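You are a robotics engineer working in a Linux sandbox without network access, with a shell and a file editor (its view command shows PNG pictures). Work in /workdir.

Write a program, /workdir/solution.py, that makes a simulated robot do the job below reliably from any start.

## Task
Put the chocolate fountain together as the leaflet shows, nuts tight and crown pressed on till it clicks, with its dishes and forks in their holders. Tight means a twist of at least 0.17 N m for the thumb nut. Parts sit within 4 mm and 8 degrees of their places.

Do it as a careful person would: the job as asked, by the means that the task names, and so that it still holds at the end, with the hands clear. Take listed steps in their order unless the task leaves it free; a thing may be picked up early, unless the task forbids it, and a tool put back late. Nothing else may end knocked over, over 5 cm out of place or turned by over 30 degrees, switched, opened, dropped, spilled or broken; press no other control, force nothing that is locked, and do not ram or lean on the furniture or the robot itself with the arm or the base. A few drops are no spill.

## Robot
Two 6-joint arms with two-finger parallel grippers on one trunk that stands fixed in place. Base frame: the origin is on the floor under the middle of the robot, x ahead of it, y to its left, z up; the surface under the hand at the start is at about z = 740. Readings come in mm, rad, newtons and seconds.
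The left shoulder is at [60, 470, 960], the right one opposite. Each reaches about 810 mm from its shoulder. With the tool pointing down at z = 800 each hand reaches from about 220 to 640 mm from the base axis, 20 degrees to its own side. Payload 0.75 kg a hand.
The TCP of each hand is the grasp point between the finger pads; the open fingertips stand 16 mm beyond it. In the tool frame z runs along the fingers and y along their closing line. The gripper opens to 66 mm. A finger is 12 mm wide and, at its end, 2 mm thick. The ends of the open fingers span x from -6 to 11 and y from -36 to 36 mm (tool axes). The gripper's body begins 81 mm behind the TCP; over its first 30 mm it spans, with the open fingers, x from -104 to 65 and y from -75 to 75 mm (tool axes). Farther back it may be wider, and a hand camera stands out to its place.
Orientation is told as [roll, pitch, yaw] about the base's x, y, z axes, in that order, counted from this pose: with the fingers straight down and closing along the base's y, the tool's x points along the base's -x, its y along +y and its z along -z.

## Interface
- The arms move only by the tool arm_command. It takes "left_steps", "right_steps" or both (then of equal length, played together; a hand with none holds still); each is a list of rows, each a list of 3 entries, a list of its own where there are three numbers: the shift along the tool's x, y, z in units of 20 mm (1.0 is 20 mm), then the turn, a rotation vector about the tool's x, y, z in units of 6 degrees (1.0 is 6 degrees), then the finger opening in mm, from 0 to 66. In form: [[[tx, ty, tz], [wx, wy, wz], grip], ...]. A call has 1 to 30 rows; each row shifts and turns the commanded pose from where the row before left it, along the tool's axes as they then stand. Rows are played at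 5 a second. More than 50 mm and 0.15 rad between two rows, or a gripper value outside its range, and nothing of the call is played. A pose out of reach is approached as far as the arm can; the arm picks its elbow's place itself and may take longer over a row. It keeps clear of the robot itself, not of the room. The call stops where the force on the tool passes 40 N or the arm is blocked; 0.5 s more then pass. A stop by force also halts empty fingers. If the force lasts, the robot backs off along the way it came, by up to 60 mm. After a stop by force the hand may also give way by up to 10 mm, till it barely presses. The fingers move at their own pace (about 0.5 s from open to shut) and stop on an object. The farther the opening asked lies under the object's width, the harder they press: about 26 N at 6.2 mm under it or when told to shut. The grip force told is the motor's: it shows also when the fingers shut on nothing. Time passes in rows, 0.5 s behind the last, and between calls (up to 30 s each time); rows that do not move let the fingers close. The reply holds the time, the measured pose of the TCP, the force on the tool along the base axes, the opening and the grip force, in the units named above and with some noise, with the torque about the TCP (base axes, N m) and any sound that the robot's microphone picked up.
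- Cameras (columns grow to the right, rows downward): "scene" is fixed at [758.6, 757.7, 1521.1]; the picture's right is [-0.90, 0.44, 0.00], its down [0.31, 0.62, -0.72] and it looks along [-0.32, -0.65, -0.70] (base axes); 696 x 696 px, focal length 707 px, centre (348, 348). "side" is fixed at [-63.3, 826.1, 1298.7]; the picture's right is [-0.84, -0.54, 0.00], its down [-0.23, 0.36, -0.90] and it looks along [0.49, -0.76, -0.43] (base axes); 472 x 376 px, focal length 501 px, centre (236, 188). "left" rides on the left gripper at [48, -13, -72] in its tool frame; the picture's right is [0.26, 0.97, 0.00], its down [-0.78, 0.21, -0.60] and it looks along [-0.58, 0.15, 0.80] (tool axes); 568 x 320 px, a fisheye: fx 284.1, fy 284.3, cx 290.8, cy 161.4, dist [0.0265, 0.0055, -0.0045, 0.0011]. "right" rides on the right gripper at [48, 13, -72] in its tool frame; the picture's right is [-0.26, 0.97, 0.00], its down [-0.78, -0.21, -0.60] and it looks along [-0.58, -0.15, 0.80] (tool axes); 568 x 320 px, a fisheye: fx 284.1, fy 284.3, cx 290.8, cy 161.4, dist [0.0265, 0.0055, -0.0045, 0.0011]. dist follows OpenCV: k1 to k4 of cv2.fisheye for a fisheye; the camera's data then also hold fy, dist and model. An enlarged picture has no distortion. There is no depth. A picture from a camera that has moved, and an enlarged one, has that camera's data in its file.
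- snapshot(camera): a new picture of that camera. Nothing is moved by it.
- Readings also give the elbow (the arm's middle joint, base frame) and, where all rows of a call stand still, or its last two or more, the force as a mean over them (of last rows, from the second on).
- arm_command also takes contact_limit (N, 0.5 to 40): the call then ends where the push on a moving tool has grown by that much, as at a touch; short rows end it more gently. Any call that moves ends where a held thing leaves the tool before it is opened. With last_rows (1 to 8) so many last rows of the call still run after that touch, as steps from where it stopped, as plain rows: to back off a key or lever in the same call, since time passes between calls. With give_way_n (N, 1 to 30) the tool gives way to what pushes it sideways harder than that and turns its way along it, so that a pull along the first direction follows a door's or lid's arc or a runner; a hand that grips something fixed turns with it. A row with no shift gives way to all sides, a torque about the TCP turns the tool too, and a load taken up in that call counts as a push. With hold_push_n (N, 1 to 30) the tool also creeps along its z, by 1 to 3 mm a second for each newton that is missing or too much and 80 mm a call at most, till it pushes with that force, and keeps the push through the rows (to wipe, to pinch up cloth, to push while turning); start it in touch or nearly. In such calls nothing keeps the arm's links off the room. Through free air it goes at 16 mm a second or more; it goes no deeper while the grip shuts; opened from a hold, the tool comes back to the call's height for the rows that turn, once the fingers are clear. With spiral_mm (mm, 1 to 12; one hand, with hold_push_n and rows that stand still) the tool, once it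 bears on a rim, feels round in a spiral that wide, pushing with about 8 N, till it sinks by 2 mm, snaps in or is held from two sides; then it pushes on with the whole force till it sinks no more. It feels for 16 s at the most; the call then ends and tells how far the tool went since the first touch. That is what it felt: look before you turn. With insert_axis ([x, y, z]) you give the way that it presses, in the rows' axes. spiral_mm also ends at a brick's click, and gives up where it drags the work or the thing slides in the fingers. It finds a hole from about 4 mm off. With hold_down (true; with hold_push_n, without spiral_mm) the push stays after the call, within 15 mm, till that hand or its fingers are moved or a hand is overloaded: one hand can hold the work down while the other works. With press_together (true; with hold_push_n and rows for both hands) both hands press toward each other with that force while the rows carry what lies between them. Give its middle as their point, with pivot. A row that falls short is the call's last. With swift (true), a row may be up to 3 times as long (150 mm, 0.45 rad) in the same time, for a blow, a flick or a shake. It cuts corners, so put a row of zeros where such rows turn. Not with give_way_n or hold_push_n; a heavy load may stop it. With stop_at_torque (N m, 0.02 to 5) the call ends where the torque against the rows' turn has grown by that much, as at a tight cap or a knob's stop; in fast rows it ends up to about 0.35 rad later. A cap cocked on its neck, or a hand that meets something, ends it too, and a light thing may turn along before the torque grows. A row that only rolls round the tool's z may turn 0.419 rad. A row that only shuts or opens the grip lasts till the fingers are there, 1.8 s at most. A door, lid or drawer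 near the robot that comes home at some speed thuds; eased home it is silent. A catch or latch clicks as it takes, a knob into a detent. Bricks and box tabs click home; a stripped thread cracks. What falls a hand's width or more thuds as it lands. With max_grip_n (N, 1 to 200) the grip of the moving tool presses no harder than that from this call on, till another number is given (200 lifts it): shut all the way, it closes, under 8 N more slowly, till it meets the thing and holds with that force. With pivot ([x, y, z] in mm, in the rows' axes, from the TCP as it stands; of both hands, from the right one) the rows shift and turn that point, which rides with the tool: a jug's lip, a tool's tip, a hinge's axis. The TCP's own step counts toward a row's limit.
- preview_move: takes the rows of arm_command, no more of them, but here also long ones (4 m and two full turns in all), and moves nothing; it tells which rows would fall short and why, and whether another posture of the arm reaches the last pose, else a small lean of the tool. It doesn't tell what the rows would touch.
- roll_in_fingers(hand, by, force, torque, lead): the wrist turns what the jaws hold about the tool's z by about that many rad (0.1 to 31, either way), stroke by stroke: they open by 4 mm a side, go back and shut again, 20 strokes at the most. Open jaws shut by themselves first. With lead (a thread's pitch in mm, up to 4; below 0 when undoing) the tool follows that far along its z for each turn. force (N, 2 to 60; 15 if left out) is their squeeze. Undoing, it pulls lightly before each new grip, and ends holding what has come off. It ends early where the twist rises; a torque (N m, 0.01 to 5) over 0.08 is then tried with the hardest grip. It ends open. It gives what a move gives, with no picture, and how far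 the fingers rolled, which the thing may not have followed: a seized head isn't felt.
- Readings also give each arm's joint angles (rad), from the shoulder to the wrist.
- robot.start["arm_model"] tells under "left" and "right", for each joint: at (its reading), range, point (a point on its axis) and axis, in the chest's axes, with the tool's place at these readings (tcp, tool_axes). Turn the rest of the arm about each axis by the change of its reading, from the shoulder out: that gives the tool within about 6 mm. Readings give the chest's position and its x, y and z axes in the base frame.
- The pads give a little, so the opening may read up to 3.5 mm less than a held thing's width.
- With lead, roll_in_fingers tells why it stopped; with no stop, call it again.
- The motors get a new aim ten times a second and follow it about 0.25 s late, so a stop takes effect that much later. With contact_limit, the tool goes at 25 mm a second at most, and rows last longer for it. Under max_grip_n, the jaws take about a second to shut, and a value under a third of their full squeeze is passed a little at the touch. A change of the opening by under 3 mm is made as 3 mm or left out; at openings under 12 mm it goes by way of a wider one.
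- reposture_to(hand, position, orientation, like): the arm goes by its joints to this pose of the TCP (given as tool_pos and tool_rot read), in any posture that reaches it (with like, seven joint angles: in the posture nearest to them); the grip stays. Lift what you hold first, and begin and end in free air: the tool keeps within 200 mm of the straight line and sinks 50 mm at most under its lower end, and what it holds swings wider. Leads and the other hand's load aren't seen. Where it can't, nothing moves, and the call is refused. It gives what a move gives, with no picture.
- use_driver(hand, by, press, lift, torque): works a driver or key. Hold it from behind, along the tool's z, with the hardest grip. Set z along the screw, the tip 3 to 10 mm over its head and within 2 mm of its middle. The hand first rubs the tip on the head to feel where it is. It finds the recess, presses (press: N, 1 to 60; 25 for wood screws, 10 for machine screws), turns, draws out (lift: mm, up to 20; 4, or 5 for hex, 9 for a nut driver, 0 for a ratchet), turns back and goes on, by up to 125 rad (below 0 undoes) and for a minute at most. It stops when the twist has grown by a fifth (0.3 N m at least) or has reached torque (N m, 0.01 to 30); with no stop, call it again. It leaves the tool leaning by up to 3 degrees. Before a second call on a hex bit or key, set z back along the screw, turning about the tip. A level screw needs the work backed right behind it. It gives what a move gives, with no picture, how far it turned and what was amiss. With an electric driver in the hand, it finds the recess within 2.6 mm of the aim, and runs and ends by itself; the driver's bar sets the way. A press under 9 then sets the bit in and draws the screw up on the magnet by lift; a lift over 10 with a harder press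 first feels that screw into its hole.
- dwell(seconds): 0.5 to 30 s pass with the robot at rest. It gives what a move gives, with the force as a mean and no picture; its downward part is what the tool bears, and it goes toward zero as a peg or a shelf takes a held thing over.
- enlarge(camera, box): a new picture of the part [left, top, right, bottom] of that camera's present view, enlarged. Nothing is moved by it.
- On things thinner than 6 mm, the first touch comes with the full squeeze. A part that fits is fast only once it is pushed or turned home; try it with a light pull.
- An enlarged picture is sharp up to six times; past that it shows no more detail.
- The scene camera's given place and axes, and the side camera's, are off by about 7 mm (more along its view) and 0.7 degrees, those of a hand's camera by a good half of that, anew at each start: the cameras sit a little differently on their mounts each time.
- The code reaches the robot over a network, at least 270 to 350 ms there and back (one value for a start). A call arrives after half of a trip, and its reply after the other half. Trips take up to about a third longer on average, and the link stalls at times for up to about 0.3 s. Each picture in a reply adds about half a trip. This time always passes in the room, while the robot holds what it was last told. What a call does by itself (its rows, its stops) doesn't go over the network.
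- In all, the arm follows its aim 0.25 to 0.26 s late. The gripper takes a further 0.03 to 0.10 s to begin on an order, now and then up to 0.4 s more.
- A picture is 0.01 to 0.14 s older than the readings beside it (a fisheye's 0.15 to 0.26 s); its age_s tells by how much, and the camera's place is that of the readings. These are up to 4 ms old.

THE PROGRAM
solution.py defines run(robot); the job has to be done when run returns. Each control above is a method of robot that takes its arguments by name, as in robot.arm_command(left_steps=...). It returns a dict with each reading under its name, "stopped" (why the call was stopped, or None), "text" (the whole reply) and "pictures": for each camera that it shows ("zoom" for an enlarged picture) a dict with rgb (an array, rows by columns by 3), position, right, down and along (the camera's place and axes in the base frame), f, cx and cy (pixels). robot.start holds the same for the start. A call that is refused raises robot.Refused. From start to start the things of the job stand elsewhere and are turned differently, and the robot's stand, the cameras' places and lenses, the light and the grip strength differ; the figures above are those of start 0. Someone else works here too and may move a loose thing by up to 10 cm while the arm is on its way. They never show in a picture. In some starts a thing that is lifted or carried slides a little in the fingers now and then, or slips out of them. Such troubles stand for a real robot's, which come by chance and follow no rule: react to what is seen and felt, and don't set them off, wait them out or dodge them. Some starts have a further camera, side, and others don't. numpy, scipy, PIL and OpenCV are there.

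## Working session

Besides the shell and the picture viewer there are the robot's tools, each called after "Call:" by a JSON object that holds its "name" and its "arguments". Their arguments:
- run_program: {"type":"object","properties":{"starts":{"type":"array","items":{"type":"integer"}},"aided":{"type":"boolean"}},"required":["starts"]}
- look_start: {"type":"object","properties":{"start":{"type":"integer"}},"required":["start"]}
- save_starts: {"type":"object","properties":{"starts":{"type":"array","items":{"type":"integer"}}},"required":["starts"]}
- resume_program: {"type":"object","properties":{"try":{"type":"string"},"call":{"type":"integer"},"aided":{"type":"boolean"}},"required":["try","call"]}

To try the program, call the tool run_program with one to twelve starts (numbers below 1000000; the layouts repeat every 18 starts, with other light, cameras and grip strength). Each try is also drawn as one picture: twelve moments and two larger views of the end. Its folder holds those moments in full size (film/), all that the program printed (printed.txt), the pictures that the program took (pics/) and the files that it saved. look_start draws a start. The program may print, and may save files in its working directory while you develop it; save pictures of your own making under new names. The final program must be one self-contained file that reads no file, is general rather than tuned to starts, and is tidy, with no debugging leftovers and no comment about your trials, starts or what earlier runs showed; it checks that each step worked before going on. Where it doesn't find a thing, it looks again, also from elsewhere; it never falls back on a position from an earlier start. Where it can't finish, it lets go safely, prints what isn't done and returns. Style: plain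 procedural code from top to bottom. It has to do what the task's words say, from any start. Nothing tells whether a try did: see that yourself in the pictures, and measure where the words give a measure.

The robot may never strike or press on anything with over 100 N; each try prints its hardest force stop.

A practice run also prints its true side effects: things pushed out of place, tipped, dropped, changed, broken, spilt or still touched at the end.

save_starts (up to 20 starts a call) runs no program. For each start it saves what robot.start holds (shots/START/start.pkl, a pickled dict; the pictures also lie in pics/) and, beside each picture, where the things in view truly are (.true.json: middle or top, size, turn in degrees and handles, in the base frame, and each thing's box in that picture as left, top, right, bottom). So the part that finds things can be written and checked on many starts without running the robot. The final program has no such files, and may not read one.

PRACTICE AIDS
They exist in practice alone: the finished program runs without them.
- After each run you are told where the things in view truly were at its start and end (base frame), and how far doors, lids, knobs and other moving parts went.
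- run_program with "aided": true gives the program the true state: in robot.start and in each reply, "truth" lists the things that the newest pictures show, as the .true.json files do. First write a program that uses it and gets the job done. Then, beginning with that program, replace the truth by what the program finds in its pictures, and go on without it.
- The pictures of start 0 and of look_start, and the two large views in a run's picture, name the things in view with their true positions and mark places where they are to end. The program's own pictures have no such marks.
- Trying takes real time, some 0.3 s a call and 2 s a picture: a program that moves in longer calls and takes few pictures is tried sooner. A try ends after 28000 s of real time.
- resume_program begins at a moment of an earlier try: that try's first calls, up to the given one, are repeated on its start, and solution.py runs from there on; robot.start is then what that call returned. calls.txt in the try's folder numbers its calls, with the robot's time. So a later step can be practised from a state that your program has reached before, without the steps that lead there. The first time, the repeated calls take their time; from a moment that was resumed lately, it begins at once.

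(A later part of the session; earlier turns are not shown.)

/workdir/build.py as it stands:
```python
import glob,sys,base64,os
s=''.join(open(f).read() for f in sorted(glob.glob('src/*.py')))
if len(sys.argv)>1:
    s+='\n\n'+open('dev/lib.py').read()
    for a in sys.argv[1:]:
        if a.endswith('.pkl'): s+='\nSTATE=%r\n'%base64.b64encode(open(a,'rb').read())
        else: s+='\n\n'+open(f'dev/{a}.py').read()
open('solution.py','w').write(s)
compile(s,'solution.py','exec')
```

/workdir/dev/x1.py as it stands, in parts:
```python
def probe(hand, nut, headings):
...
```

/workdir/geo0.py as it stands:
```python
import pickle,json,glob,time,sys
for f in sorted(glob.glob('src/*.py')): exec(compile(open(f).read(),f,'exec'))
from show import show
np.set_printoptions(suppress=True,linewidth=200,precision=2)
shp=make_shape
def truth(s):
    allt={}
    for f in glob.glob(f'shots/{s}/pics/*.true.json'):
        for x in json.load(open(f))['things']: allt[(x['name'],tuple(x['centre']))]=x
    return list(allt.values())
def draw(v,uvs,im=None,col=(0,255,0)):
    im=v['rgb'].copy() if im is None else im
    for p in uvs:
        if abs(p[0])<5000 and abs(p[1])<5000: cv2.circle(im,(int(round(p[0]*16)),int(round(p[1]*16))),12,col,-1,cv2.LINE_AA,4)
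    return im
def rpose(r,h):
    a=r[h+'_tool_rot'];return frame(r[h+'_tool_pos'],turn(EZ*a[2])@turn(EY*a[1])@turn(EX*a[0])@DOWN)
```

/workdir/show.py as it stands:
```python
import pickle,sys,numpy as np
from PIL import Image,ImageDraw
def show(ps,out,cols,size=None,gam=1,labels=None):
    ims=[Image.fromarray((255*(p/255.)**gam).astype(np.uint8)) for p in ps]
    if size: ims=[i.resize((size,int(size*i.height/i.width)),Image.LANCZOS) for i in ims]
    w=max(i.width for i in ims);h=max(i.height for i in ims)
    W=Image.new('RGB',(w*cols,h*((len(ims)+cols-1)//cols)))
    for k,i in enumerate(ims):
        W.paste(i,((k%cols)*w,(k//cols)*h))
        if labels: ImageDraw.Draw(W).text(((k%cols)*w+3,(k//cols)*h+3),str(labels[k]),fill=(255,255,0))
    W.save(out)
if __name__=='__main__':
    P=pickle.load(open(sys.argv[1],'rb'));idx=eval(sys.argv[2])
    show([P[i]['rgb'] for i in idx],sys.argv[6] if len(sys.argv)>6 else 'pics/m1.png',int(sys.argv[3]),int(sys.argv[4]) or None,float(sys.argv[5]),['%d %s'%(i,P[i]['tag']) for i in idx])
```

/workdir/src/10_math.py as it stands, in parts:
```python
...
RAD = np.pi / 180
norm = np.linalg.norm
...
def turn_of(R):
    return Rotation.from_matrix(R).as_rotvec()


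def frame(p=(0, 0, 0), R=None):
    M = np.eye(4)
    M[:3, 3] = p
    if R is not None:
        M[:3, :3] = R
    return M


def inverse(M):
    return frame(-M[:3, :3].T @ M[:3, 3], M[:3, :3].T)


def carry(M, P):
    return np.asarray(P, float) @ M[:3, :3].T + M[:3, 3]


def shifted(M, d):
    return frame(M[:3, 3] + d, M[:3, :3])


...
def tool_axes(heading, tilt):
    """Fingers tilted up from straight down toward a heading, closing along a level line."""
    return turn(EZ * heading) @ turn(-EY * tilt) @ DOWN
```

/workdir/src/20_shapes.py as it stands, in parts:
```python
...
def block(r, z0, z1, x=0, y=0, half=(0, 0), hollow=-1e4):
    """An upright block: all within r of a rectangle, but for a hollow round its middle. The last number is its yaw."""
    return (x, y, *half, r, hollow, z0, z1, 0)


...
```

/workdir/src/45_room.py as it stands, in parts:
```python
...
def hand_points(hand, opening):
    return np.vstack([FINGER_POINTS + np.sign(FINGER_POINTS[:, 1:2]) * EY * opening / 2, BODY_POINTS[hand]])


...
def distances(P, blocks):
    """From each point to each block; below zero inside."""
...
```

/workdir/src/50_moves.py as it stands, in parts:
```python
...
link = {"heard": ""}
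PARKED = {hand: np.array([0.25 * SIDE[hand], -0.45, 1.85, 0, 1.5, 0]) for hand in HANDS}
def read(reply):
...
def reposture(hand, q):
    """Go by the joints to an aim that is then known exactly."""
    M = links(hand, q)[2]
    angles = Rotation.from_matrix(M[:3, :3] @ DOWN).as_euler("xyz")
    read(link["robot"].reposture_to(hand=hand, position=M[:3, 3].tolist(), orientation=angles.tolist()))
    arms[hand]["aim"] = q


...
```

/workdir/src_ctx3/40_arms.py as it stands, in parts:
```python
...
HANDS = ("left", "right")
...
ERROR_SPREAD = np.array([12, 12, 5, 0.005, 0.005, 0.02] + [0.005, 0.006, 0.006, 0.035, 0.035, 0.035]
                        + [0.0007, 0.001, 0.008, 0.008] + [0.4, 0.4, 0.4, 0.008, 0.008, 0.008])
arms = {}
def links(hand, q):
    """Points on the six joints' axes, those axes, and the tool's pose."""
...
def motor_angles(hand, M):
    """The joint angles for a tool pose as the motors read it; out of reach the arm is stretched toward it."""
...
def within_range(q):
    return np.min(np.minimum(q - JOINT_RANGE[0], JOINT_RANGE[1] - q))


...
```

Call:
{"name": "run_program", "arguments": {"starts": [1,8]}}

```text
start 1: the program ran to its end; ended at 2025 s after 1128 calls; force stops 0; side effects: none; picture: runs/035_start1/film.png
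truly, at the start (base frame, mm): fountain bowl middle [519.0, 358.0, 770.0], turned 175.0 degrees; fountain tower middle [375.0, 370.0, 837.0], turned -90.0 degrees; fountain auger middle [660.0, -30.0, 845.0], turned -90.0 degrees; large fountain tier middle [595.0, -280.0, 769.0], turned -90.0 degrees; medium fountain tier middle [497.0, -414.0, 769.0], turned 6.0 degrees; small fountain tier middle [379.0, -240.0, 769.0], turned -156.0 degrees; sprinkle dish middle [376.0, -20.0, 770.0], turned -155.0 degrees; sprinkle dish middle [350.0, -130.0, 770.0], turned -90.0 degrees; dipping fork middle [659.0, 208.0, 831.0], turned -90.0 degrees; dipping fork middle [660.0, 150.0, 831.0], turned -90.0 degrees; dipping fork middle [659.0, 88.0, 831.0], turned -90.0 degrees; dipping fork middle [659.0, 28.0, 831.0], turned -90.0 degrees; thumb nut middle [316.0, 263.0, 759.0], turned 61.0 degrees; thumb nut middle [362.0, 258.0, 759.0], turned -2.0 degrees; fountain crown middle [341.0, 186.0, 775.0], turned -103.0 degrees; fountain base middle [515.0, 30.0, 798.0], turned -90.0 degrees
truly, at the end (base frame, mm): fountain bowl middle [513.0, 26.0, 840.0], turned 91.0 degrees; fountain tower middle [513.0, 26.0, 910.0], turned -89.0 degrees; fountain auger middle [514.0, 26.0, 921.0], turned -87.0 degrees; large fountain tier middle [514.0, 27.0, 886.0], turned 0.0 degrees; medium fountain tier middle [513.0, 26.0, 922.0], turned 97.0 degrees; small fountain tier middle [513.0, 27.0, 958.0], turned 144.0 degrees; sprinkle dish middle [514.0, 178.0, 782.0], turned 145.0 degrees; sprinkle dish middle [514.0, -126.0, 782.0], turned -15.0 degrees; dipping fork middle [451.0, -99.0, 843.0], turned -93.0 degrees; dipping fork middle [575.0, -96.0, 843.0], turned -151.0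 degrees; dipping fork middle [449.0, 146.0, 843.0], turned -141.0 degrees; dipping fork middle [577.0, 150.0, 843.0], turned -106.0 degrees; thumb nut middle [513.0, 82.0, 837.0], turned 50.0 degrees; thumb nut middle [513.0, -30.0, 837.0], turned 136.0 degrees; fountain crown middle [513.0, 26.0, 1008.0], turned -14.0 degrees
w -44.35
[1931] lean fork left o332 0.80 n292 [-64.72 125.05  10.42] lean [ 0.49 -3.08] yaw -44.35
[1931] lean fork side o333 0.80 n292 [-64.72 125.05  10.42] lean [ 0.49 -3.08] yaw -44.35
[1931]   scene fails left 0.35049075756210524 86
[1931] MEASURED fork [-0.58  0.62 -0.12] [ 0.68 -3.17] True
[1931] CHECKPOINT 13p call 1072
[1941] CHECKPOINT 13 call 1074
[1941] BASE 0.75 717 [ 0.   -0.01 -0.  ] lean [-0.  0.] yaw -0.00
[1941] PLAN fork left direct 3.9 [146.99   4.35   0.  ] [ 64. 124.  12.]
[1941] lean fork scene o337 0.86 n204 [147.55   5.01   0.35] lean [-2.   -4.64] yaw -2.46
[1941] lean fork side o338 0.86 n204 [147.55   5.01   0.35] lean [-2.   -4.64] yaw -2.46
[1952] close fork left o339 0.88 n76 [144.85   4.66  -0.05] lean [-1.34 -5.97] yaw -2.06
[1955] close fork left o340 0.97 n67 [144.32   5.11  -0.16] lean [-1.36 -5.63] yaw -4.79
[1964] miss [-0.02 -0.03  0.12] width 10.4
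[1967] held fork left o341 0.96 n57 [140.54   7.1   33.55] lean [-0.43 -6.35] yaw -4.91
[1980] swing fork scene o342 0.73 n161 [-127.2   233.87  109.43] lean [-2.03 -1.05] yaw 90.09
[1980] swing fork side o343 0.73 n161 [-127.2   233.87  109.43] lean [-2.03 -1.05] yaw 90.09
[1991] held fork left o344 0.88 n63 [ 60.89 123.36  64.25] lean [ 0.36 -0.24] yaw -14.81
[1991] swing fork scene o345 0.00 n0 [ 60.89 123.36  64.25] lean [ 0.36 -0.24] yaw -14.81
[1991] measure fork scene o346 0.00 n0 [ 60.89 123.36  64.25] lean [ 0.36 -0.24] yaw -14.81
[1991] MEASURED fork [-1.8   0.85 53.36] [ 0.31 -0.34] True
[1997] swing fork scene o349 0.00 n0 [ 64.6  125.16  58.63] lean [-0.29  0.11] yaw -14.96
[1997] measure fork scene o350 0.00 n0 [ 64.4  125.27  58.66] lean [-0.34  0.07] yaw -14.96
[1997]   scene fails left 0.3848419545922796 23
[1997] MEASURED fork [ 0.84  0.54 47.39] [-0.27 -0.04] True
[2004] peck aim [0. 0.] hover [-1.02 -0.07 43.94] got [ 0.23 -0.01 34.26] [ 2.6  0.1 -0.2]
[2007] swing fork scene o353 0.98 n2 [ 64.78 123.5   11.48] lean [-0.41  0.65] yaw -14.74
[2007] MEASURED fork [0.25 0.24 0.47] [-0.35  0.58] True
[2014] lean fork scene o357 0.69 n261 [ 63.7  125.38  13.14] lean [-0.89  0.53] yaw -14.84
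[2014] lean fork left o358 0.69 n261 [ 63.7  125.38  13.14] lean [-0.89  0.53] yaw -14.84
[2014] lean fork side o359 0.69 n261 [ 63.7  125.38  13.14] lean [-0.89  0.53] yaw -14.84
[2014]   scene fails left 0.3660475851206323 143
[2014] MEASURED fork [0.48 0.49 0.84] [-0.55  0.36] True
[2014] CHECKPOINT 14p call 1126
[2025] CHECKPOINT 14 call 1128
The fountain is complete.

start 8: the program ran to its end; ended at 726 s after 359 calls; force stops 0; side effects: none; picture: runs/035_start8/film.png
truly, at the start (base frame, mm): fountain bowl middle [597.0, 358.0, 770.0], turned -69.0 degrees; fountain tower middle [395.0, 392.0, 837.0], turned -99.0 degrees; fountain auger middle [660.0, -30.0, 845.0], turned -90.0 degrees; large fountain tier middle [617.0, -256.0, 769.0], turned -90.0 degrees; medium fountain tier middle [443.0, -448.0, 769.0], turned -12.0 degrees; small fountain tier middle [354.0, -165.0, 769.0], turned -6.0 degrees; sprinkle dish middle [380.0, -48.0, 770.0], turned 150.0 degrees; sprinkle dish middle [310.0, -277.0, 770.0], turned 118.0 degrees; dipping fork middle [658.0, 208.0, 831.0], turned -90.0 degrees; dipping fork middle [660.0, 153.0, 831.0], turned -90.0 degrees; dipping fork middle [658.0, 88.0, 831.0], turned -90.0 degrees; dipping fork middle [658.0, 28.0, 831.0], turned -90.0 degrees; thumb nut middle [284.0, 252.0, 753.0], turned -86.0 degrees; thumb nut middle [309.0, 318.0, 759.0], turned -10.0 degrees; fountain crown middle [372.0, 191.0, 775.0], turned 21.0 degrees; fountain base middle [515.0, 30.0, 798.0], turned -90.0 degrees
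truly, at the end (base frame, mm): fountain bowl middle [515.0, 32.0, 840.0], turned -89.0 degrees; fountain tower middle [515.0, 32.0, 910.0], turned -89.0 degrees; fountain auger middle [661.0, -30.0, 845.0], turned -90.0 degrees; large fountain tier middle [618.0, -256.0, 769.0], turned -90.0 degrees; medium fountain tier middle [444.0, -448.0, 769.0], turned -12.0 degrees; small fountain tier middle [355.0, -165.0, 769.0], turned -6.0 degrees; sprinkle dish middle [381.0, -48.0, 770.0], turned 150.0 degrees; sprinkle dish middle [311.0, -277.0, 770.0], turned 118.0 degrees; dipping fork middle [659.0, 207.0, 831.0], turned -91.0 degrees; dipping fork middle [662.0, 154.0, 831.0], turned -93.0 degrees; dipping fork middle [660.0, 87.0, 831.0], turned -91.0 degrees; dipping fork middle [660.0, 27.0, 831.0], turned -91.0 degrees; thumb nut middle [284.0, 252.0, 753.0], turned -86.0 degrees; thumb nut middle [515.0, 87.0, 837.0], turned 3.0 degrees; fountain crown middle [373.0, 191.0, 775.0], turned 21.0 degrees; fountain parts board middle [496.0, 30.0, 766.0], turned -90.0 degrees
 4.0 mm and 0.0 rad)"] []
   TEXT ["left hand out of reach, approached as far as the arm can: row 1 (row 1: the arm would meet the robot's body; short by 5.0 mm and 0.017 rad)"] []
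[603] miss [-9.53 -3.49 24.14] width 0.0
[605] TROUBLE the left hand has missed the nut
While clearing the left hand: the left arm did not get to its goal
[617] BASE 0.80 732 [ 0.  0. -0.] lean [-0. -0.] yaw 0.00
[625] above nut left o89 0.84 n136 [-237.2   221.25    0.21] lean [57.21  3.18] yaw -178.54
[625] PLAN nut left relay 10.8 [-237.2   221.25    0.21] [-183.69   89.79   19.71]
[640] TROUBLE the left arm did not get to its goal
While clearing the left hand: the left arm did not get to its goal
[649] BASE 0.80 732 [ 0. -0.  0.] lean [-0. -0.] yaw 0.00
[656] above nut left o90 0.81 n142 [-237.23  221.3     0.22] lean [57.19  3.45] yaw -178.76
[656] PLAN nut left relay 10.8 [-237.23  221.3     0.22] [-183.69   89.78   19.71]
[671] close nut left o91 0.85 n195 [-238.21  220.84    0.95] lean [57.21  3.18] yaw -178.65
[674] close nut left o92 0.85 n229 [-238.14  221.14    1.1 ] lean [57.22  2.9 ] yaw -179.70
   TEXT ["left hand out of reach, approached as far as the arm can: row 4 (row 4: the arm would meet the robot's body; short by 5.0 mm and 0.0 rad)"] []
   TEXT ["left hand out of reach, approached as far as the arm can: row 1 (row 1: the arm would meet the robot's body; short by 8.0 mm and 0.017 rad)"] []
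   TEXT ["left hand out of reach, approached as far as the arm can: row 1 (row 1: the arm would meet the robot's body; short by 9.0 mm and 0.017 rad)"] []
   TEXT ["left hand out of reach, approached as far as the arm can: row 7 (row 7: the arm would meet the robot's body; short by 4.0 mm and 0.0 rad)"] []
   TEXT ["left hand out of reach, approached as far as the arm can: row 1 (row 1: the arm would meet the robot's body; short by 24.0 mm and 0.052 rad)"] []
[683] miss [-34.59   1.94  25.47] width 0.0
[684] TROUBLE the left hand has missed the nut
While clearing the left hand: the left arm did not get to its goal
While clearing the left hand: the left arm did not get to its goal
While clearing the left hand: the left arm did not get to its goal
[703] BASE 0.80 732 [-0.01  0.   -0.  ] lean [-0. -0.] yaw -0.00
[710] above nut left o93 0.82 n142 [-237.61  222.11   -0.32] lean [57.2   3.38] yaw -179.06
[710] PLAN nut left relay 10.9 [-237.61  222.11   -0.32] [-183.69   89.78   19.71]
[726] TROUBLE the left arm did not get to its goal
[726] CHECKPOINT trouble call 359
ENOUGH
```

```bash
cd /workdir; grep -v "stroke\|screw nut" runs/035_start8/printed.txt | cut -c1-190 | sed -n 1,95p
```

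```text
[78] CHECKPOINT cal call 29
[78] BASE 0.78 1241 [0.07 0.01 0.  ] lean [0. 0.] yaw 0.01
[92] above bowl left o11 0.88 n302 [ 81.92 327.67  -0.77] lean [-0.06  0.05] yaw 21.12
[92] PLAN bowl left direct 1.2 [ 81.92 327.67  -0.77] [ 0.  0. 70.]
[100] close bowl left o12 0.93 n178 [ 81.31 327.76  -0.72] lean [0.15 0.1 ] yaw 21.11
[102] close bowl left o13 0.89 n151 [ 81.41 327.68  -0.83] lean [0.13 0.04] yaw 21.11
[108] miss [ 0.24  0.18 -0.08] width 1.7
[112] held bowl left o14 0.38 n123 [ 77.18 326.34  38.75] lean [2.34 0.02] yaw 20.53
[112] held bowl left o15 0.39 n122 [ 76.73 325.99  39.62] lean [ 2.79 -0.24] yaw 20.52
[119] held bowl left o16 0.40 n123 [-1.18  2.12 99.53] lean [ 1.37 -1.38] yaw 0.29
[119] held bowl left o17 0.39 n122 [-0.19  1.66 97.53] lean [ 0.83 -0.49] yaw 0.13
[122] held bowl left o18 0.39 n125 [-1.96  1.   97.79] lean [ 0.57 -0.47] yaw -0.10
[122] held bowl left o19 0.39 n125 [-1.97  0.94 97.7 ] lean [ 0.53 -0.43] yaw -0.06
[122] measure bowl scene o20 0.44 n143 [-3.08  1.12 97.28] lean [ 0.8  -0.43] yaw -1.61
[122] measure bowl left o21 0.42 n124 [-1.43  1.34 97.22] lean [ 0.42 -0.13] yaw -0.16
[122] measure bowl side o22 0.44 n125 [-2.13  1.09 97.02] lean [ 0.64 -0.6 ] yaw 0.66
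[122] MEASURED bowl [-1.96  1.   27.79] [ 0.57 -0.47] False
[122] held bowl left o23 0.37 n125 [-1.96  1.07 97.91] lean [ 0.59 -0.51] yaw -0.09
[122] held bowl left o24 0.38 n125 [-1.96  1.06 97.88] lean [ 0.58 -0.49] yaw -0.09
[129] measure bowl scene o25 0.51 n145 [-2.87  1.08 94.37] lean [0.47 0.04] yaw -2.41
[129] measure bowl left o26 0.44 n121 [-1.1   1.27 94.34] lean [-0.27 -0.15] yaw 0.75
[129] measure bowl side o27 0.42 n128 [-1.6   0.91 93.87] lean [-0.25 -0.22] yaw 0.90
[129] MEASURED bowl [-2.81  1.05 24.33] [0.45 0.03] True
[138] peck aim [0. 0.] hover [ 0.5  -0.14 25.47] got [-0.54  0.66 12.85] [-3.5  1.9 -4.6]
[140] measure bowl left o29 0.34 n115 [ 0.13  0.35 71.7 ] lean [ 0.17 -0.32] yaw 0.66
[140] MEASURED bowl [ 0.18 -0.79  2.18] [-1.27  1.27] True
[144] MEASURED bowl [-0.47  0.92  0.35] [-0.07 -0.15] True
[151] MEASURED bowl [-0.14  0.4   0.  ] [ 0.02 -0.  ] True
[151] CHECKPOINT 00p call 74
[160] CHECKPOINT 00 call 76
[160] BASE 0.79 749 [0.   0.03 0.  ] lean [-0.  0.] yaw 0.01
[165] above tower left o37 0.71 n367 [-120.42  361.97   -0.14] lean [0.24 0.19] yaw 170.88
[165] PLAN tower left direct 0.8 [-120.42  361.97   -0.14] [ 0.  0. 73.]
[173] close tower left o38 0.64 n279 [-120.56  361.45   -1.37] lean [0.03 0.13] yaw 170.65
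[176] close tower left o39 0.68 n297 [-120.27  361.55   -1.33] lean [-0.05  0.06] yaw 170.65
[182] miss [0.27 0.62 0.07] width 25.7
[185] held tower left o40 0.72 n267 [-121.67  363.44   47.2 ] lean [ 0.44 -0.28] yaw 170.67
[193] held tower left o41 0.73 n264 [ -3.93   3.1  102.13] lean [ 1.11 -0.58] yaw -179.77
[193] MEASURED tower [-3.3   3.37 29.64] [ 0.85 -0.32] True
[199] MEASURED tower [-0.96  0.85 24.14] [ 0.15 -0.21] True
[208] peck aim [0. 0.] hover [ 0.3  -1.47 23.69] got [-0.03 -0.13 11.53] [ 3.1 -3.5  0.5]
[210] MEASURED tower [ 0.33 -0.76  0.16] [-0.02  0.11] True
[216] MEASURED tower [ 0.28 -0.77  0.19] [0.01 0.06] True
[216] CHECKPOINT 01p call 112
[226] CHECKPOINT 01 call 114
[226] BASE 0.80 741 [ 0.06 -0.02 -0.  ] lean [-0.  0.] yaw 0.01
[232] above nut left o54 0.91 n120 [-206.19  287.7    -0.76] lean [-0.12  0.07] yaw 0.00
[232] PLAN nut left direct 4.9 [-206.19  287.7    -0.76] [ 0. 56. 84.]
[240] close nut left o55 0.92 n194 [-206.61  287.86   -0.44] lean [-0.13 -0.01] yaw -0.00
[243] close nut left o56 0.91 n224 [-206.54  288.06   -0.34] lean [-0.14 -0.08] yaw -0.00
[250] miss [0.33 0.07 0.29] width 23.4
[253] held nut left o57 0.88 n189 [-207.8   288.63   50.2 ] lean [-0.4 -0.7] yaw -0.18
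[260] held nut left o58 0.89 n189 [ -2.57  57.77 101.55] lean [ 0.79 -0.59] yaw 30.14
[260] MEASURED nut [-2.09  2.07 17.7 ] [ 1.04 -0.4 ] True
[266] MEASURED nut [ 0.66 -0.29 16.32] [-0.31  0.29] True
[275] peck aim [0. 0.] hover [ 0.13 -0.21 11.36] got [ 1.13 -0.71  6.98] [-5.9  2.3  3.6]
[281] peck aim [0. 0.] hover [ 0.47  0.03 12.04] got [-0.27  0.32  0.46] [-4.3  0.9 -3.1]
[283] MEASURED nut [ 0.37 -0.23 -0.16] [-0.12  0.02] True
[289] MEASURED nut [ 0.38 -0.17 -0.1 ] [-0.17 -0.15] True
[289] CHECKPOINT 02p call 155
[567] BASE 0.80 729 [ 0.41  1.02 -0.  ] lean [-0. -0.] yaw 0.38
[567] MEASURED bowl [ 0.23 -0.14 -0.25] [0.01 0.05] True
[567] MEASURED tower [-0.21  0.97 -0.19] [ 0.03 -0.36] True
[567] CHECKPOINT 02 call 307
[567] BASE 0.80 732 [-0.01 -0.   -0.  ] lean [-0. -0.] yaw -0.00
[578] above nut left o86 0.87 n106 [-236.73  221.19    0.21] lean [57.18  3.14] yaw 1.56
[578] PLAN nut left relay 10.7 [-236.73  221.19    0.21] [-183.89   89.79   19.81]
[593] close nut left o87 0.85 n199 [-238.19  220.98    0.97] lean [57.21  3.04] yaw -11.09
   TEXT ["left hand out of reach, approached as far as the arm can: row 7 (row 7: the arm would meet the robot's body; short by 4.0 mm and 0.0 rad)"] []
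[596] close nut left o88 0.86 n229 [-238.31  220.96    0.61] lean [57.22  2.98] yaw -143.28
   TEXT ["left hand out of reach, approached as far as the arm can: row 1 (row 1: the arm would meet the robot's body; short by 5.0 mm and 0.017 rad)"] []
   TEXT ["left hand out of reach, approached as far as the arm can: row 1 (row 1: the arm would meet the robot's body; short by 6.0 mm and 0.017 rad)"] []
   TEXT ["left hand out of reach, approached as far as the arm can: row 1 (row 1: the arm would meet the robot's body; short by 8.0 mm and 0.017 rad)"] []
   TEXT ["left hand out of reach, approached as far as the arm can: row 5 (row 5: the arm would meet the robot's body; short by 4.0 mm and 0.0 rad)"] []
   TEXT ["left hand out of reach, approached as far as the arm can: row 1 (row 1: the arm would meet the robot's body; short by 5.0 mm and 0.017 rad)"] []
[603] miss [-9.53 -3.49 24.14] width 0.0
[605] TROUBLE the left hand has missed the nut
While clearing the left hand: the left arm did not get to its goal
[617] BASE 0.80 732 [ 0.  0. -0.] lean [-0. -0.] yaw 0.00
[625] above nut left o89 0.84 n136 [-237.2   221.25    0.21] lean [57.21  3.18] yaw -178.54
[625] PLAN nut left relay 10.8 [-237.2   221.25    0.21] [-183.69   89.79   19.71]
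[640] TROUBLE the left arm did not get to its goal
While clearing the left hand: the left arm did not get to its goal
[649] BASE 0.80 732 [ 0. -0.  0.] lean [-0. -0.] yaw 0.00
[656] above nut left o90 0.81 n142 [-237.23  221.3     0.22] lean [57.19  3.45] yaw -178.76
[656] PLAN nut left relay 10.8 [-237.23  221.3     0.22] [-183.69   89.78   19.71]
[671] close nut left o91 0.85 n195 [-238.21  220.84    0.95] lean [57.21  3.18] yaw -178.65
[674] close nut left o92 0.85 n229 [-238.14  221.14    1.1 ] lean [57.22  2.9 ] yaw -179.70
   TEXT ["left hand out of reach, approached as far as the arm can: row 4 (row 4: the arm would meet the robot's body; short by 5.0 mm and 0.0 rad)"] []
   TEXT ["left hand out of reach, approached as far as the arm can: row 1 (row 1: the arm would meet the robot's body; short by 8.0 mm and 0.017 rad)"] []
   TEXT ["left hand out of reach, approached as far as the arm can: row 1 (row 1: the arm would meet the robot's body; short by 9.0 mm and 0.017 rad)"] []
   TEXT ["left hand out of reach, approached as far as the arm can: row 7 (row 7: the arm would meet the robot's body; short by 4.0 mm and 0.0 rad)"] []
   TEXT ["left hand out of reach, approached as far as the arm can: row 1 (row 1: the arm would meet the robot's body; short by 24.0 mm and 0.052 rad)"] []
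[683] miss [-34.59   1.94  25.47] width 0.0
[684] TROUBLE the left hand has missed the nut
```

```bash
cd /workdir && grep  "PLAN\|peck\|TEXT\|TROUBLE\|miss\|press\|CHECKPOINT ..\ " runs/035_start1/printed.txt | cut -c1-170; grep -c stroke runs/035_start1/printed.txt; grep "screw nut" runs/035_start1/printed.txt | cut -c1-90
```

```text
[97] PLAN bowl left direct 1.3 [  5.5  328.63  -0.25] [ 0.  0. 70.]
[113] miss [ 1.24 -0.78 -1.12] width 4.3
[136] peck aim [0. 0.] hover [ 0.04  0.32 25.48] got [ 0.25 -0.37 12.8 ] [ 3.4 -3.7 -3.1]
[154] CHECKPOINT 00 call 69
[160] PLAN tower left direct 1.1 [-138.08  342.13    0.2 ] [ 0.  0. 73.]
[178] miss [-0.05  1.26 -0.23] width 26.3
[202] peck aim [0. 0.] hover [-1.63  0.78 17.79] got [ 1.08 -0.63 15.49] [-2.1  1.1 -1.9]
[220] CHECKPOINT 01 call 107
[227] PLAN nut left direct 4.9 [-198.05  232.71   -0.93] [ 0. 56. 84.]
[246] miss [ 1.54 -1.13  0.91] width 23.2
[270] peck aim [0. 0.] hover [ 0.03 -0.04 10.85] got [-0.16  0.27  0.35] [-3.7  2.6 -0.7]
[592] CHECKPOINT 02 call 329
[603] PLAN nut left relay 10.4 [-148.55  227.76   -0.02] [-140.   30.    0.]
[626] miss [ 0.18 -0.63  1.35] width 23.8
[651] PLAN nut right direct 5.1 [-140.22   30.52    0.  ] [  0. -56.  84.]
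[681] miss [ 0.14 -0.87 -2.31] width 23.8
[709] peck aim [0. 0.] hover [-0.1  -0.42  8.49] got [1.15 0.1  6.14] [-5.8 -4.7  0.1]
[715] peck aim [0. 0.] hover [ 0.48  0.8  12.01] got [ 0.5  -0.32  0.98] [-5.9 -4.5 -0.3]
[1101] CHECKPOINT 03 call 612
[1101] PLAN auger right direct 4.9 [147.07 -55.65  -0.  ] [-0.27  0.89 75.88]
[1130] miss [0.54 0.71 2.77] width 11.3
[1153] peck aim [0. 0.] hover [ -2.01   0.61 170.05] got [ -1.79  -1.65 153.76] [-1.5 -0.9 -2.4]
[1180] CHECKPOINT 04 call 651
[1180] PLAN large tier right direct 3.4 [  82.08 -305.87    0.09] [ -0.19   0.78 117.38]
[1199] miss [0.15 0.33 1.65] width 43.9
[1230] peck aim [0. 0.] hover [-1.    0.54 38.16] got [ 0.64  0.06 27.88] [ 2.9  1.7 -1. ]
[1249] CHECKPOINT 05 call 688
[1249] PLAN medium tier right direct 3.1 [ -15.91 -440.37   -0.38] [ -0.12   0.69 153.38]
[1269] miss [1.27 0.42 2.81] width 39.1
[1294] peck aim [0. 0.] hover [-0.92 -0.35 38.78] got [-1.02 -0.22 27.03] [-1.2 -1.4 -2.4]
[1315] CHECKPOINT 06 call 724
[1315] PLAN small tier right direct 3.0 [-134.   -265.7    -0.06] [ -0.05   0.6  189.38]
[1334] miss [-1.01  0.49 -0.32] width 33.8
[1360] peck aim [0. 0.] hover [ 0.66  0.02 36.79] got [ 0.13  0.37 26.91] [ 0.4  0.5 -0.1]
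[1379] CHECKPOINT 07 call 760
[1379] PLAN crown left direct 2.4 [-172.06  160.96    0.16] [  0.04   0.48 233.38]
[1399] miss [ 0.27 -0.17  0.79] width 37.8
[1426] peck aim [0. 0.] hover [ 0.47  0.42 14.51] got [-0.8   0.32  2.22] [ 0.4  0.2 -1.1]
[1447] press 0 [ 0.27 -1.09  0.87] [ 3.9 -3.4  4.1]
[1448] press 5 [-0.49 -0.18  0.57] [ 4.6 -4.7  8.9]
   TEXT ['heard: snap'] ['heard']
[1450] press 9 [-0.93  0.66  0.02] [-0.9  0.3  4.7]
[1461] CHECKPOINT 08 call 807
[1461] PLAN dish left direct 3.7 [-136.92  -45.55   -0.14] [  0. 152.  12.]
[1486] miss [ 0.96 -0.83  0.66] width 49.9
[1515] peck aim [0. 0.] hover [-0.15 -0.65 10.11] got [ 0.39 -0.6   3.05] [ 0.9 -0.2 -1.2]
[1533] CHECKPOINT 09 call 846
[1533] PLAN dish right direct 2.9 [-163.1  -155.55    0.02] [   0. -152.   12.]
[1554] miss [ 1.29 -0.56 -0.74] width 49.7
[1576] peck aim [0. 0.] hover [-0.29 -0.28 12.07] got [0.65 0.42 0.67] [3.7 2.3 0.3]
[1594] CHECKPOINT 10 call 880
[1594] PLAN fork left relay 2.7 [147.13 124.36   0.  ] [ -64. -124.   12.]
[1642] miss [-0.59 -0.45  1.13] width 10.6
[1670] peck aim [0. 0.] hover [-0.25  0.89 43.54] got [-0.52  0.49 35.82] [ 1.9 -3.8  0.9]
[1681] PLAN fork right direct 1.1 [ -64.69 -124.72   13.18] [  64. -124.   12.]
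[1716] miss [ 0.89  0.25 -0.75] width 10.6
[1743] peck aim [0. 0.] hover [ 1.69  0.16 45.89] got [-0.63  0.37 33.53] [-1.2  0.5 -1. ]
[1766] CHECKPOINT 11 call 969
[1766] PLAN fork left direct 1.2 [147.18 184.37   0.  ] [ -64. -124.   12.]
[1798] miss [-0.29  0.36 -1.58] width 10.6
[1830] peck aim [0. 0.] hover [-0.03  0.32 45.83] got [ 0.45 -1.3  36.62] [ 2.6 -4.3  0.1]
[1855] CHECKPOINT 12 call 1020
[1855] PLAN fork left direct 1.8 [147.06  64.33   0.  ] [-64. 124.  12.]
[1879] miss [-0.31 -0.25  0.52] width 10.6
[1920] peck aim [0. 0.] hover [-0.13 -0.12 44.41] got [-0.75  0.81 31.22] [ 0.9 -0.9 -0.9]
[1941] CHECKPOINT 13 call 1074
[1941] PLAN fork left direct 3.9 [146.99   4.35   0.  ] [ 64. 124.  12.]
[1964] miss [-0.02 -0.03  0.12] width 10.4
[2004] peck aim [0. 0.] hover [-1.02 -0.07 43.94] got [ 0.23 -0.01 34.26] [ 2.6  0.1 -0.2]
[2025] CHECKPOINT 14 call 1128
152
[288] screw nut left o63 0.89 n191 [-0.29 55.96 82.9 ] lean [-0.49 -0.05] yaw 15.16
[330] screw nut left o64 0.91 n175 [-0.93 55.98 82.24] lean [ 0.02 -0.03] yaw 0.00
[357] screw nut left o65 0.92 n174 [-1.08 56.24 81.81] lean [ 0.02 -0.05] yaw 0.00
[384] screw nut left o66 0.91 n163 [-0.95 56.7  81.21] lean [-0.01 -0.08] yaw -0.00
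[411] screw nut left o67 0.90 n164 [-1.02 56.25 80.32] lean [ 0.02 -0.07] yaw 0.00
[438] screw nut left o68 0.90 n155 [-0.67 56.06 79.53] lean [ 0.01 -0.06] yaw 0.00
[464] screw nut left o69 0.89 n152 [-1.44 55.99 78.57] lean [ 0.03 -0.01] yaw 0.00
[479] screw nut left o70 0.93 n153 [-1.55 56.71 78.57] lean [-0.01 -0.05] yaw -0.00
[493] screw nut left o71 0.92 n152 [-1.61 56.91 78.15] lean [-0.02 -0.05] yaw -0.00
[508] screw nut left o72 0.93 n147 [-1.59 56.95 78.31] lean [-0.03 -0.07] yaw -0.00
[522] screw nut left o73 0.90 n150 [-1.44 57.01 78.1 ] lean [-0.03 -0.06] yaw -0.00
[536] screw nut left o74 0.90 n138 [-1.82 57.1  77.44] lean [-0.01 -0.05] yaw -0.00
[550] screw nut left o75 0.90 n128 [-1.87 56.87 77.18] lean [0.03 0.01] yaw -0.00
[565] screw nut left o76 0.91 n133 [-1.81 57.26 77.27] lean [-0.02 -0.04] yaw -0.00
[579] screw nut left o77 0.89 n106 [-1.67 57.36 77.18] lean [-0.01 -0.03] yaw -0.00
[731] screw nut right o103 0.86 n221 [ -0.57 -56.55  83.79] lean [-0.08  0.14] yaw 179.74
[773] screw nut right o104 0.87 n208 [ -1.38 -57.82  83.47] lean [0.01 0.06] yaw -0.00
[800] screw nut right o105 0.87 n202 [ -1.23 -57.93  82.75] lean [-0.01  0.06] yaw 0.00
[827] screw nut right o106 0.87 n196 [ -1.14 -57.26  81.61] lean [-0.04 -0.04] yaw -0.00
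[854] screw nut right o107 0.88 n192 [ -0.75 -58.03  81.57] lean [-0.03  0.03] yaw 0.00
[880] screw nut right o108 0.87 n191 [ -0.95 -58.04  80.99] lean [0.03 0.  ] yaw -0.00
[907] screw nut right o109 0.85 n180 [ -0.79 -58.49  80.24] lean [-0.02  0.02] yaw 0.00
[934] screw nut right o110 0.86 n177 [ -1.16 -58.91  79.86] lean [0.03 0.06] yaw 0.00
[961] screw nut right o111 0.90 n172 [ -0.66 -58.64  78.95] lean [-0.04  0.  ] yaw 0.00
[976] screw nut right o112 0.92 n175 [ -1.17 -59.34  79.33] lean [0.05 0.05] yaw -0.00
[990] screw nut right o113 0.93 n169 [ -1.16 -59.06  79.09] lean [0.03 0.01] yaw -0.00
[1004] screw nut right o114 0.87 n168 [ -1.73 -60.15  78.79] lean [-0.01  0.06] yaw 0.00
[1018] screw nut right o115 0.90 n166 [ -2.26 -60.94  78.67] lean [0.04 0.05] yaw -0.00
[1032] screw nut right o116 0.86 n157 [ -1.54 -60.48  77.67] lean [-0.07 -0.03] yaw -0.00
[1047] screw nut right o117 0.92 n149 [ -2.88 -61.82  78.05] lean [0.04 0.02] yaw -0.00
[1061] screw nut right o118 0.92 n132 [ -2.63 -62.11  77.95] lean [0.02 0.01] yaw -0.00
[1076] screw nut right o119 0.89 n140 [ -1.83 -61.45  77.64] lean [-0.02 -0.01] yaw -0.00
[1090] screw nut right o120 0.93 n132 [ -3.26 -62.82  77.73] lean [0.03 0.01] yaw -0.00grep: warning: stray \ before white space
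```

```bash
cd /workdir && ls -l --time-style=full-iso runs/035_start1/cp_cal.pkl runs/035_start1/cp_14.pkl runs/035_start8/cp_cal.pkl runs/035_start8/cp_trouble.pkl | cut -c30-; ls runs/035_start8/film; sed -n 305,322p runs/035_start8/calls.txt | cut -c1-150; python3 ovs.py 035_start8 "[14,16,20,86,87,88]" 3 500 2>&1 | tail -1; cat ovs.py
```

```text
227 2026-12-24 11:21:07.568992678 +0000 runs/035_start1/cp_14.pkl
171 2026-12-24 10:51:42.311434047 +0000 runs/035_start1/cp_cal.pkl
171 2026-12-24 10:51:43.639322424 +0000 runs/035_start8/cp_cal.pkl
055 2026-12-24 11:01:57.763198330 +0000 runs/035_start8/cp_trouble.pkl
00_0s.png
01_29s.png
02_69s.png
03_99s.png
04_126s.png
05_159s.png
06_232s.png
07_289s.png
08_357s.png
09_444s.png
10_625s.png
11_726s.png
305 568.9 s enlarge
306 569.7 s enlarge
307 570.3 s enlarge
308 571.0 s enlarge
309 571.5 s enlarge
310 578.0 s arm_command
311 578.4 s enlarge
312 592.7 s arm_command
313 593.0 s enlarge
314 595.6 s arm_command
315 595.9 s enlarge
316 597.3 s arm_command
317 598.4 s arm_command
318 599.4 s arm_command
319 601.2 s arm_command
320 602.2 s arm_command
321 603.4 s arm_command
322 604.6 s arm_command
import sys,glob,cv2,os
from show import show
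run=sorted(glob.glob('runs/%s*'%sys.argv[1]))[0] if sys.argv[1]!='-' else sorted(glob.glob('runs/*'))[-1]
fs=sorted(glob.glob(run+'/ov/*.jpg'))
if len(sys.argv)<3: print(*[os.path.basename(f) for f in fs]);sys.exit()
idx=list(eval(sys.argv[2]));fs=[f for i in idx for f in fs if int(os.path.basename(f)[:3])==i]
show([cv2.imread(f)[...,::-1] for f in fs],'pics/m1.png',int(sys.argv[3]),int(sys.argv[4]) if len(sys.argv)>4 else None,1,[os.path.basename(f)[:-4] for f in fs])
```

View /workdir/pics/m1.png

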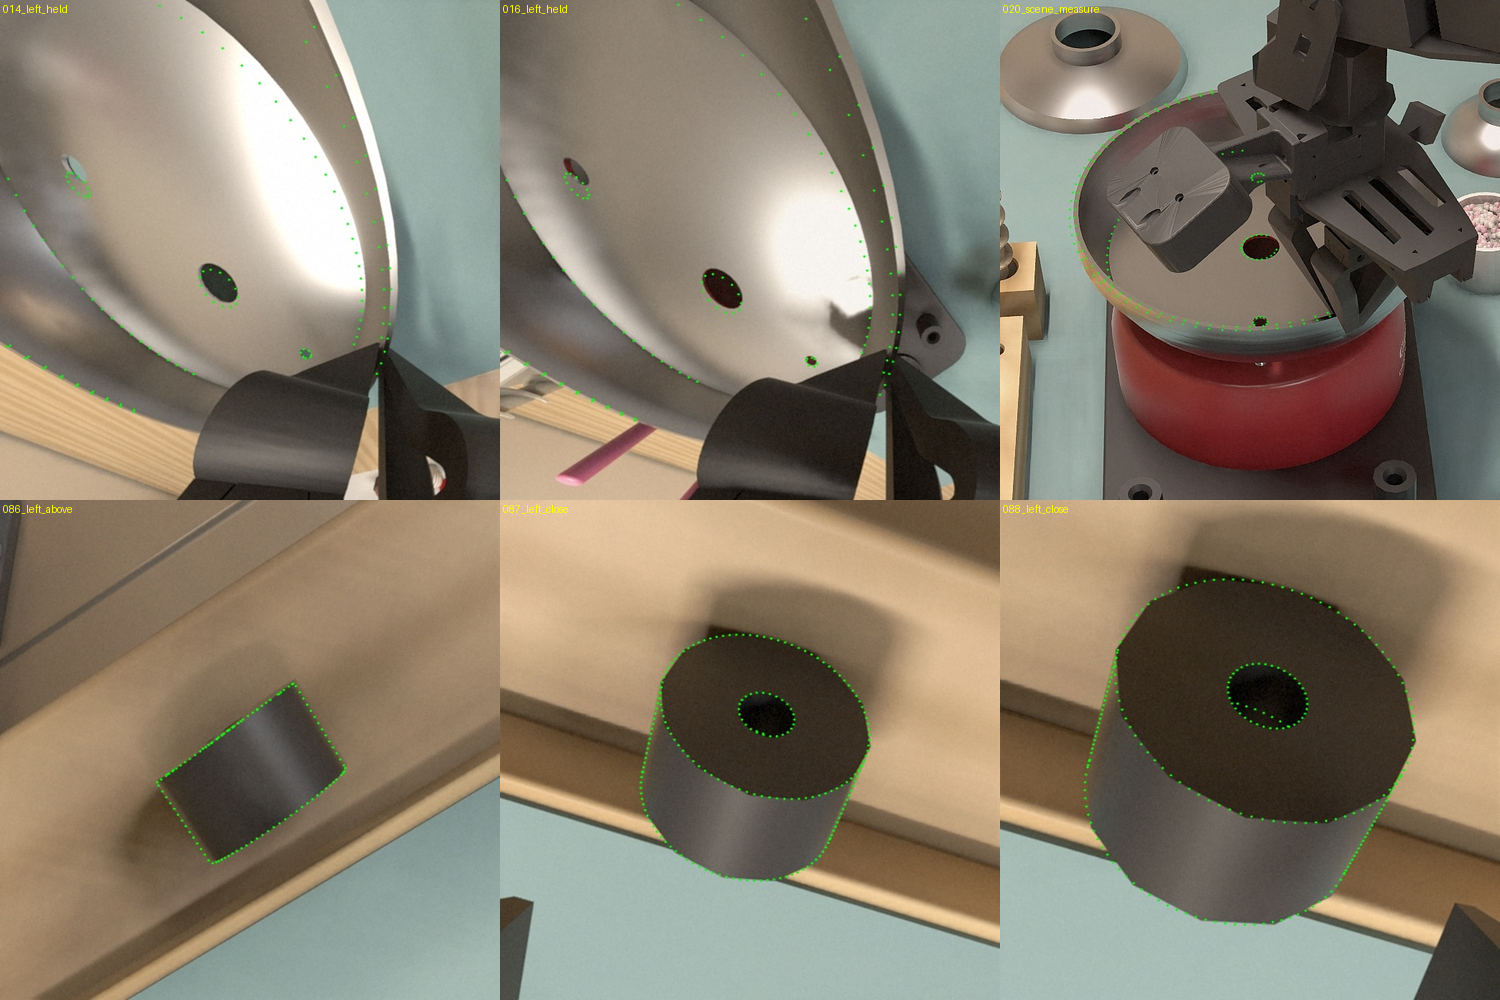

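View /workdir/runs/035_start8/film/11_726s.png

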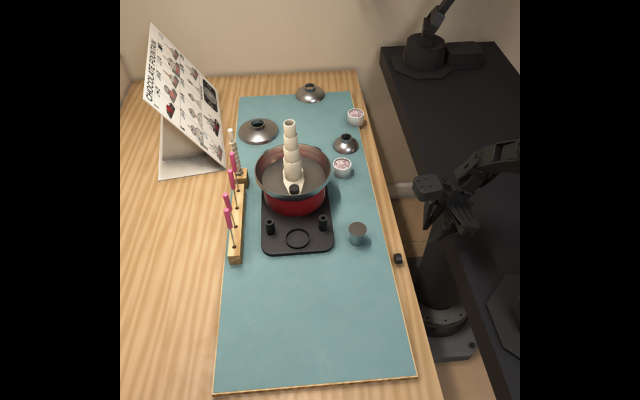

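```bash
cd /workdir && cat > dev/probe.py <<'E'
def main(robot):
    link['robot']=robot;to_mat=frame((0,0,-752))
    for hand in HANDS:
        arms[hand] = {"stand": to_mat, "errors": np.zeros(len(ERROR_SPREAD)), "cov": np.diag(ERROR_SPREAD ** 2), "grip": 66.0, "holds": None,
                      "sag": np.array([0, -0.026, -0.012, 0, 0, 0]), "rub": np.array([0.003, 0.021, 0.011, 0.003, 0.003, 0.003])}
    read(robot.start)
    for hand in HANDS: reposture(hand,PARKED[hand])
    rng=np.random.default_rng(1);out=[];hand='left'
    here=links(hand,PARKED[hand])[2];n=0
    while n<500:
        R=tool_axes(rng.uniform(-np.pi,np.pi),rng.uniform(-45,50)*RAD)
        M=frame((rng.uniform(230,380),rng.uniform(-60,480),rng.uniform(750,850)),R)
        q=motor_angles(hand,M)
        if within_range(q)<0.0 or norm(links(hand,q)[2]-M)>1e-3: continue
        P=carry(M,hand_points(hand,36));d=distances(P,np.array([block(0,600,837,-40,0,(200,900))])).min()
        if d>75 and rng.random()<.9 or d<0: continue
        top=motor_angles(hand,shifted(M,(40,0,110)))
        if within_range(top)<-.1: continue
        rows=[];A=here
        for qq in list(np.linspace(PARKED[hand],top,9)[1:])+[q]:
            B=links(hand,qq)[2];s=inverse(A)@B;A=B;rows.append([(s[:3,3]/20).tolist(),(turn_of(s[:3,:3])/(6*RAD)).tolist(),36])
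        r=robot.r.preview_move(left_steps=rows);n+=1
        out.append((q,r['text']))
        if n<6: print(d,r['text'][:400],[k for k in r])
    pickle.dump(out,open('probe.pkl','wb'))
E
python3 build.py probe
```

```text
(no output)
```

Call:
{"name": "run_program", "arguments": {"starts": [8]}}

```text
start 8: the program ran to its end; ended at 158 s after 502 calls; force stops 0; side effects: none; picture: runs/036_start8/film.png
truly, at the start (base frame, mm): fountain bowl middle [597.0, 358.0, 770.0], turned -69.0 degrees; fountain tower middle [395.0, 392.0, 837.0], turned -99.0 degrees; fountain auger middle [660.0, -30.0, 845.0], turned -90.0 degrees; large fountain tier middle [617.0, -256.0, 769.0], turned -90.0 degrees; medium fountain tier middle [443.0, -448.0, 769.0], turned -12.0 degrees; small fountain tier middle [354.0, -165.0, 769.0], turned -6.0 degrees; sprinkle dish middle [380.0, -48.0, 770.0], turned 150.0 degrees; sprinkle dish middle [310.0, -277.0, 770.0], turned 118.0 degrees; dipping fork middle [658.0, 208.0, 831.0], turned -90.0 degrees; dipping fork middle [660.0, 153.0, 831.0], turned -90.0 degrees; dipping fork middle [658.0, 88.0, 831.0], turned -90.0 degrees; dipping fork middle [658.0, 28.0, 831.0], turned -90.0 degrees; thumb nut middle [284.0, 252.0, 753.0], turned -86.0 degrees; thumb nut middle [309.0, 318.0, 759.0], turned -10.0 degrees; fountain crown middle [372.0, 191.0, 775.0], turned 21.0 degrees; fountain base middle [515.0, 30.0, 798.0], turned -90.0 degrees
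truly, at the end (base frame, mm): fountain bowl middle [597.0, 358.0, 770.0], turned -69.0 degrees; fountain tower middle [395.0, 392.0, 837.0], turned -99.0 degrees; fountain auger middle [660.0, -30.0, 845.0], turned -90.0 degrees; large fountain tier middle [617.0, -256.0, 769.0], turned -90.0 degrees; medium fountain tier middle [443.0, -448.0, 769.0], turned -12.0 degrees; small fountain tier middle [354.0, -165.0, 769.0], turned -6.0 degrees; sprinkle dish middle [380.0, -48.0, 770.0], turned 150.0 degrees; sprinkle dish middle [310.0, -277.0, 770.0], turned 118.0 degrees; dipping fork middle [658.0, 208.0, 831.0], turned -90.0 degrees; dipping fork middle [660.0, 153.0, 831.0], turned -90.0 degrees; dipping fork middle [658.0, 88.0, 831.0], turned -90.0 degrees; dipping fork middle [658.0, 28.0, 831.0], turned -90.0 degrees; thumb nut middle [284.0, 252.0, 753.0], turned -86.0 degrees; thumb nut middle [309.0, 318.0, 759.0], turned -10.0 degrees; fountain crown middle [372.0, 191.0, 775.0], turned 21.0 degrees
50.01362699136681 every row is in reach ['stopped', 'text', 'every row is in reach', 'pictures']
73.72081809997152 every row is in reach ['stopped', 'text', 'every row is in reach', 'pictures']
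32.59751538205091 every row is in reach ['stopped', 'text', 'every row is in reach', 'pictures']
71.42394307881683 every row is in reach ['stopped', 'text', 'every row is in reach', 'pictures']
38.65068202693616 every row is in reach ['stopped', 'text', 'every row is in reach', 'pictures']
```

```bash
cd /workdir && cat > t25.py <<'E'
exec(open('off.py').read())
import re,collections
D=pickle.load(open('runs/036_start8/probe.pkl','rb'))
print(collections.Counter(re.sub(r'[\d.]+','#',t)[:150] for q,t in D).most_common(6))
bad=np.array(['body' in t and 'row 9' in t for q,t in D]);ok=np.array([t.startswith('every') for q,t in D])
Q=[q for q,t in D]
B=np.array([block(0,600,837,-40,0,(200,900))])
rows=[]
for q in Q:
    pts,_,M=links('left',q);P=carry(M,hand_points('left',36));d=distances(P,B)[:,0];k=d.argmin()
    rows.append([d[k],*hand_points('left',36)[k],*P[k]])
rows=np.array(rows)
for lo in range(0,100,10):
    m=(rows[:,0]>=lo)&(rows[:,0]<lo+10);print(lo,(m&ok).sum(),(m&bad).sum(),(m&~ok&~bad).sum())
o=np.argsort(-rows[:,0]);print(rows[o][bad[o]][:12]);print(rows[o][ok[o]][-12:])
E
python3 t25.py
```

```text
[('every row is in reach', 471), ("left hand would fall short: row # (row #: the arm would meet the robot's body; short by # mm and # rad; no clear posture reaches the last pose from he", 27), ("left hand would fall short: row # (row #: the arm would meet the robot's body; short by # mm and # rad; another posture of the arm reaches the last po", 2)]
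0 10 18 0
10 20 4 0
20 34 6 0
30 68 1 0
40 67 0 0
50 75 0 0
60 86 0 0
70 33 0 0
80 11 0 0
90 6 0 0
[[  32.78  -27.     48.    -47.    186.29  428.77  856.58]
 [  27.15   66.      0.    -82.    176.96  375.89  858.2 ]
 [  26.3    26.     48.    -47.    172.66  399.94  860.05]
 [  25.71  -27.     48.    -47.    185.68  491.37  838.11]
 [  23.32   24.34   47.2   -44.8   180.46  237.16  848.19]
 [  21.57   22.     21.32 -171.21  175.84  169.81  851.63]
 [  21.51   26.    -48.    -47.    173.8   441.91  853.51]
 [  16.96  -27.     49.    -57.    176.56  307.88  840.64]
 [  15.49 -103.     24.    -95.    165.49  521.31  851.48]
 [  13.24   22.    -27.   -173.4   165.32  -11.45  849.12]
 [  10.26  -24.    -75.    -81.    169.98  346.93  839.34]
 [   9.73   22.     75.    -81.    157.78  -16.67  846.73]]
[[  11.83   65.2   -16.2   -84.4   171.73  263.59  838.56]
 [  10.63 -117.    -24.   -123.    170.63  -56.22  815.33]
 [   9.93   66.    -26.    -82.    169.13  120.37  840.88]
 [   9.74   22.     75.    -81.    167.44  352.24  843.29]
 [   7.72   22.     75.    -81.    165.54  -12.01  842.39]
 [   7.7    22.    -75.   -108.    165.1   124.24  842.76]
 [   7.38   66.    -26.    -82.    167.38  286.41  833.09]
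 [   7.34 -103.    -24.    -95.    146.15  174.91  844.34]
 [   6.18   54.    -21.    -70.    150.79  139.35  843.18]
 [   2.42 -103.    -24.    -95.    150.49  168.6   839.42]
 [   2.23 -103.    -24.    -95.    154.89  -53.39  839.23]
 [   1.5  -117.    -24.   -123.    160.15  -12.04  838.5 ]]
```

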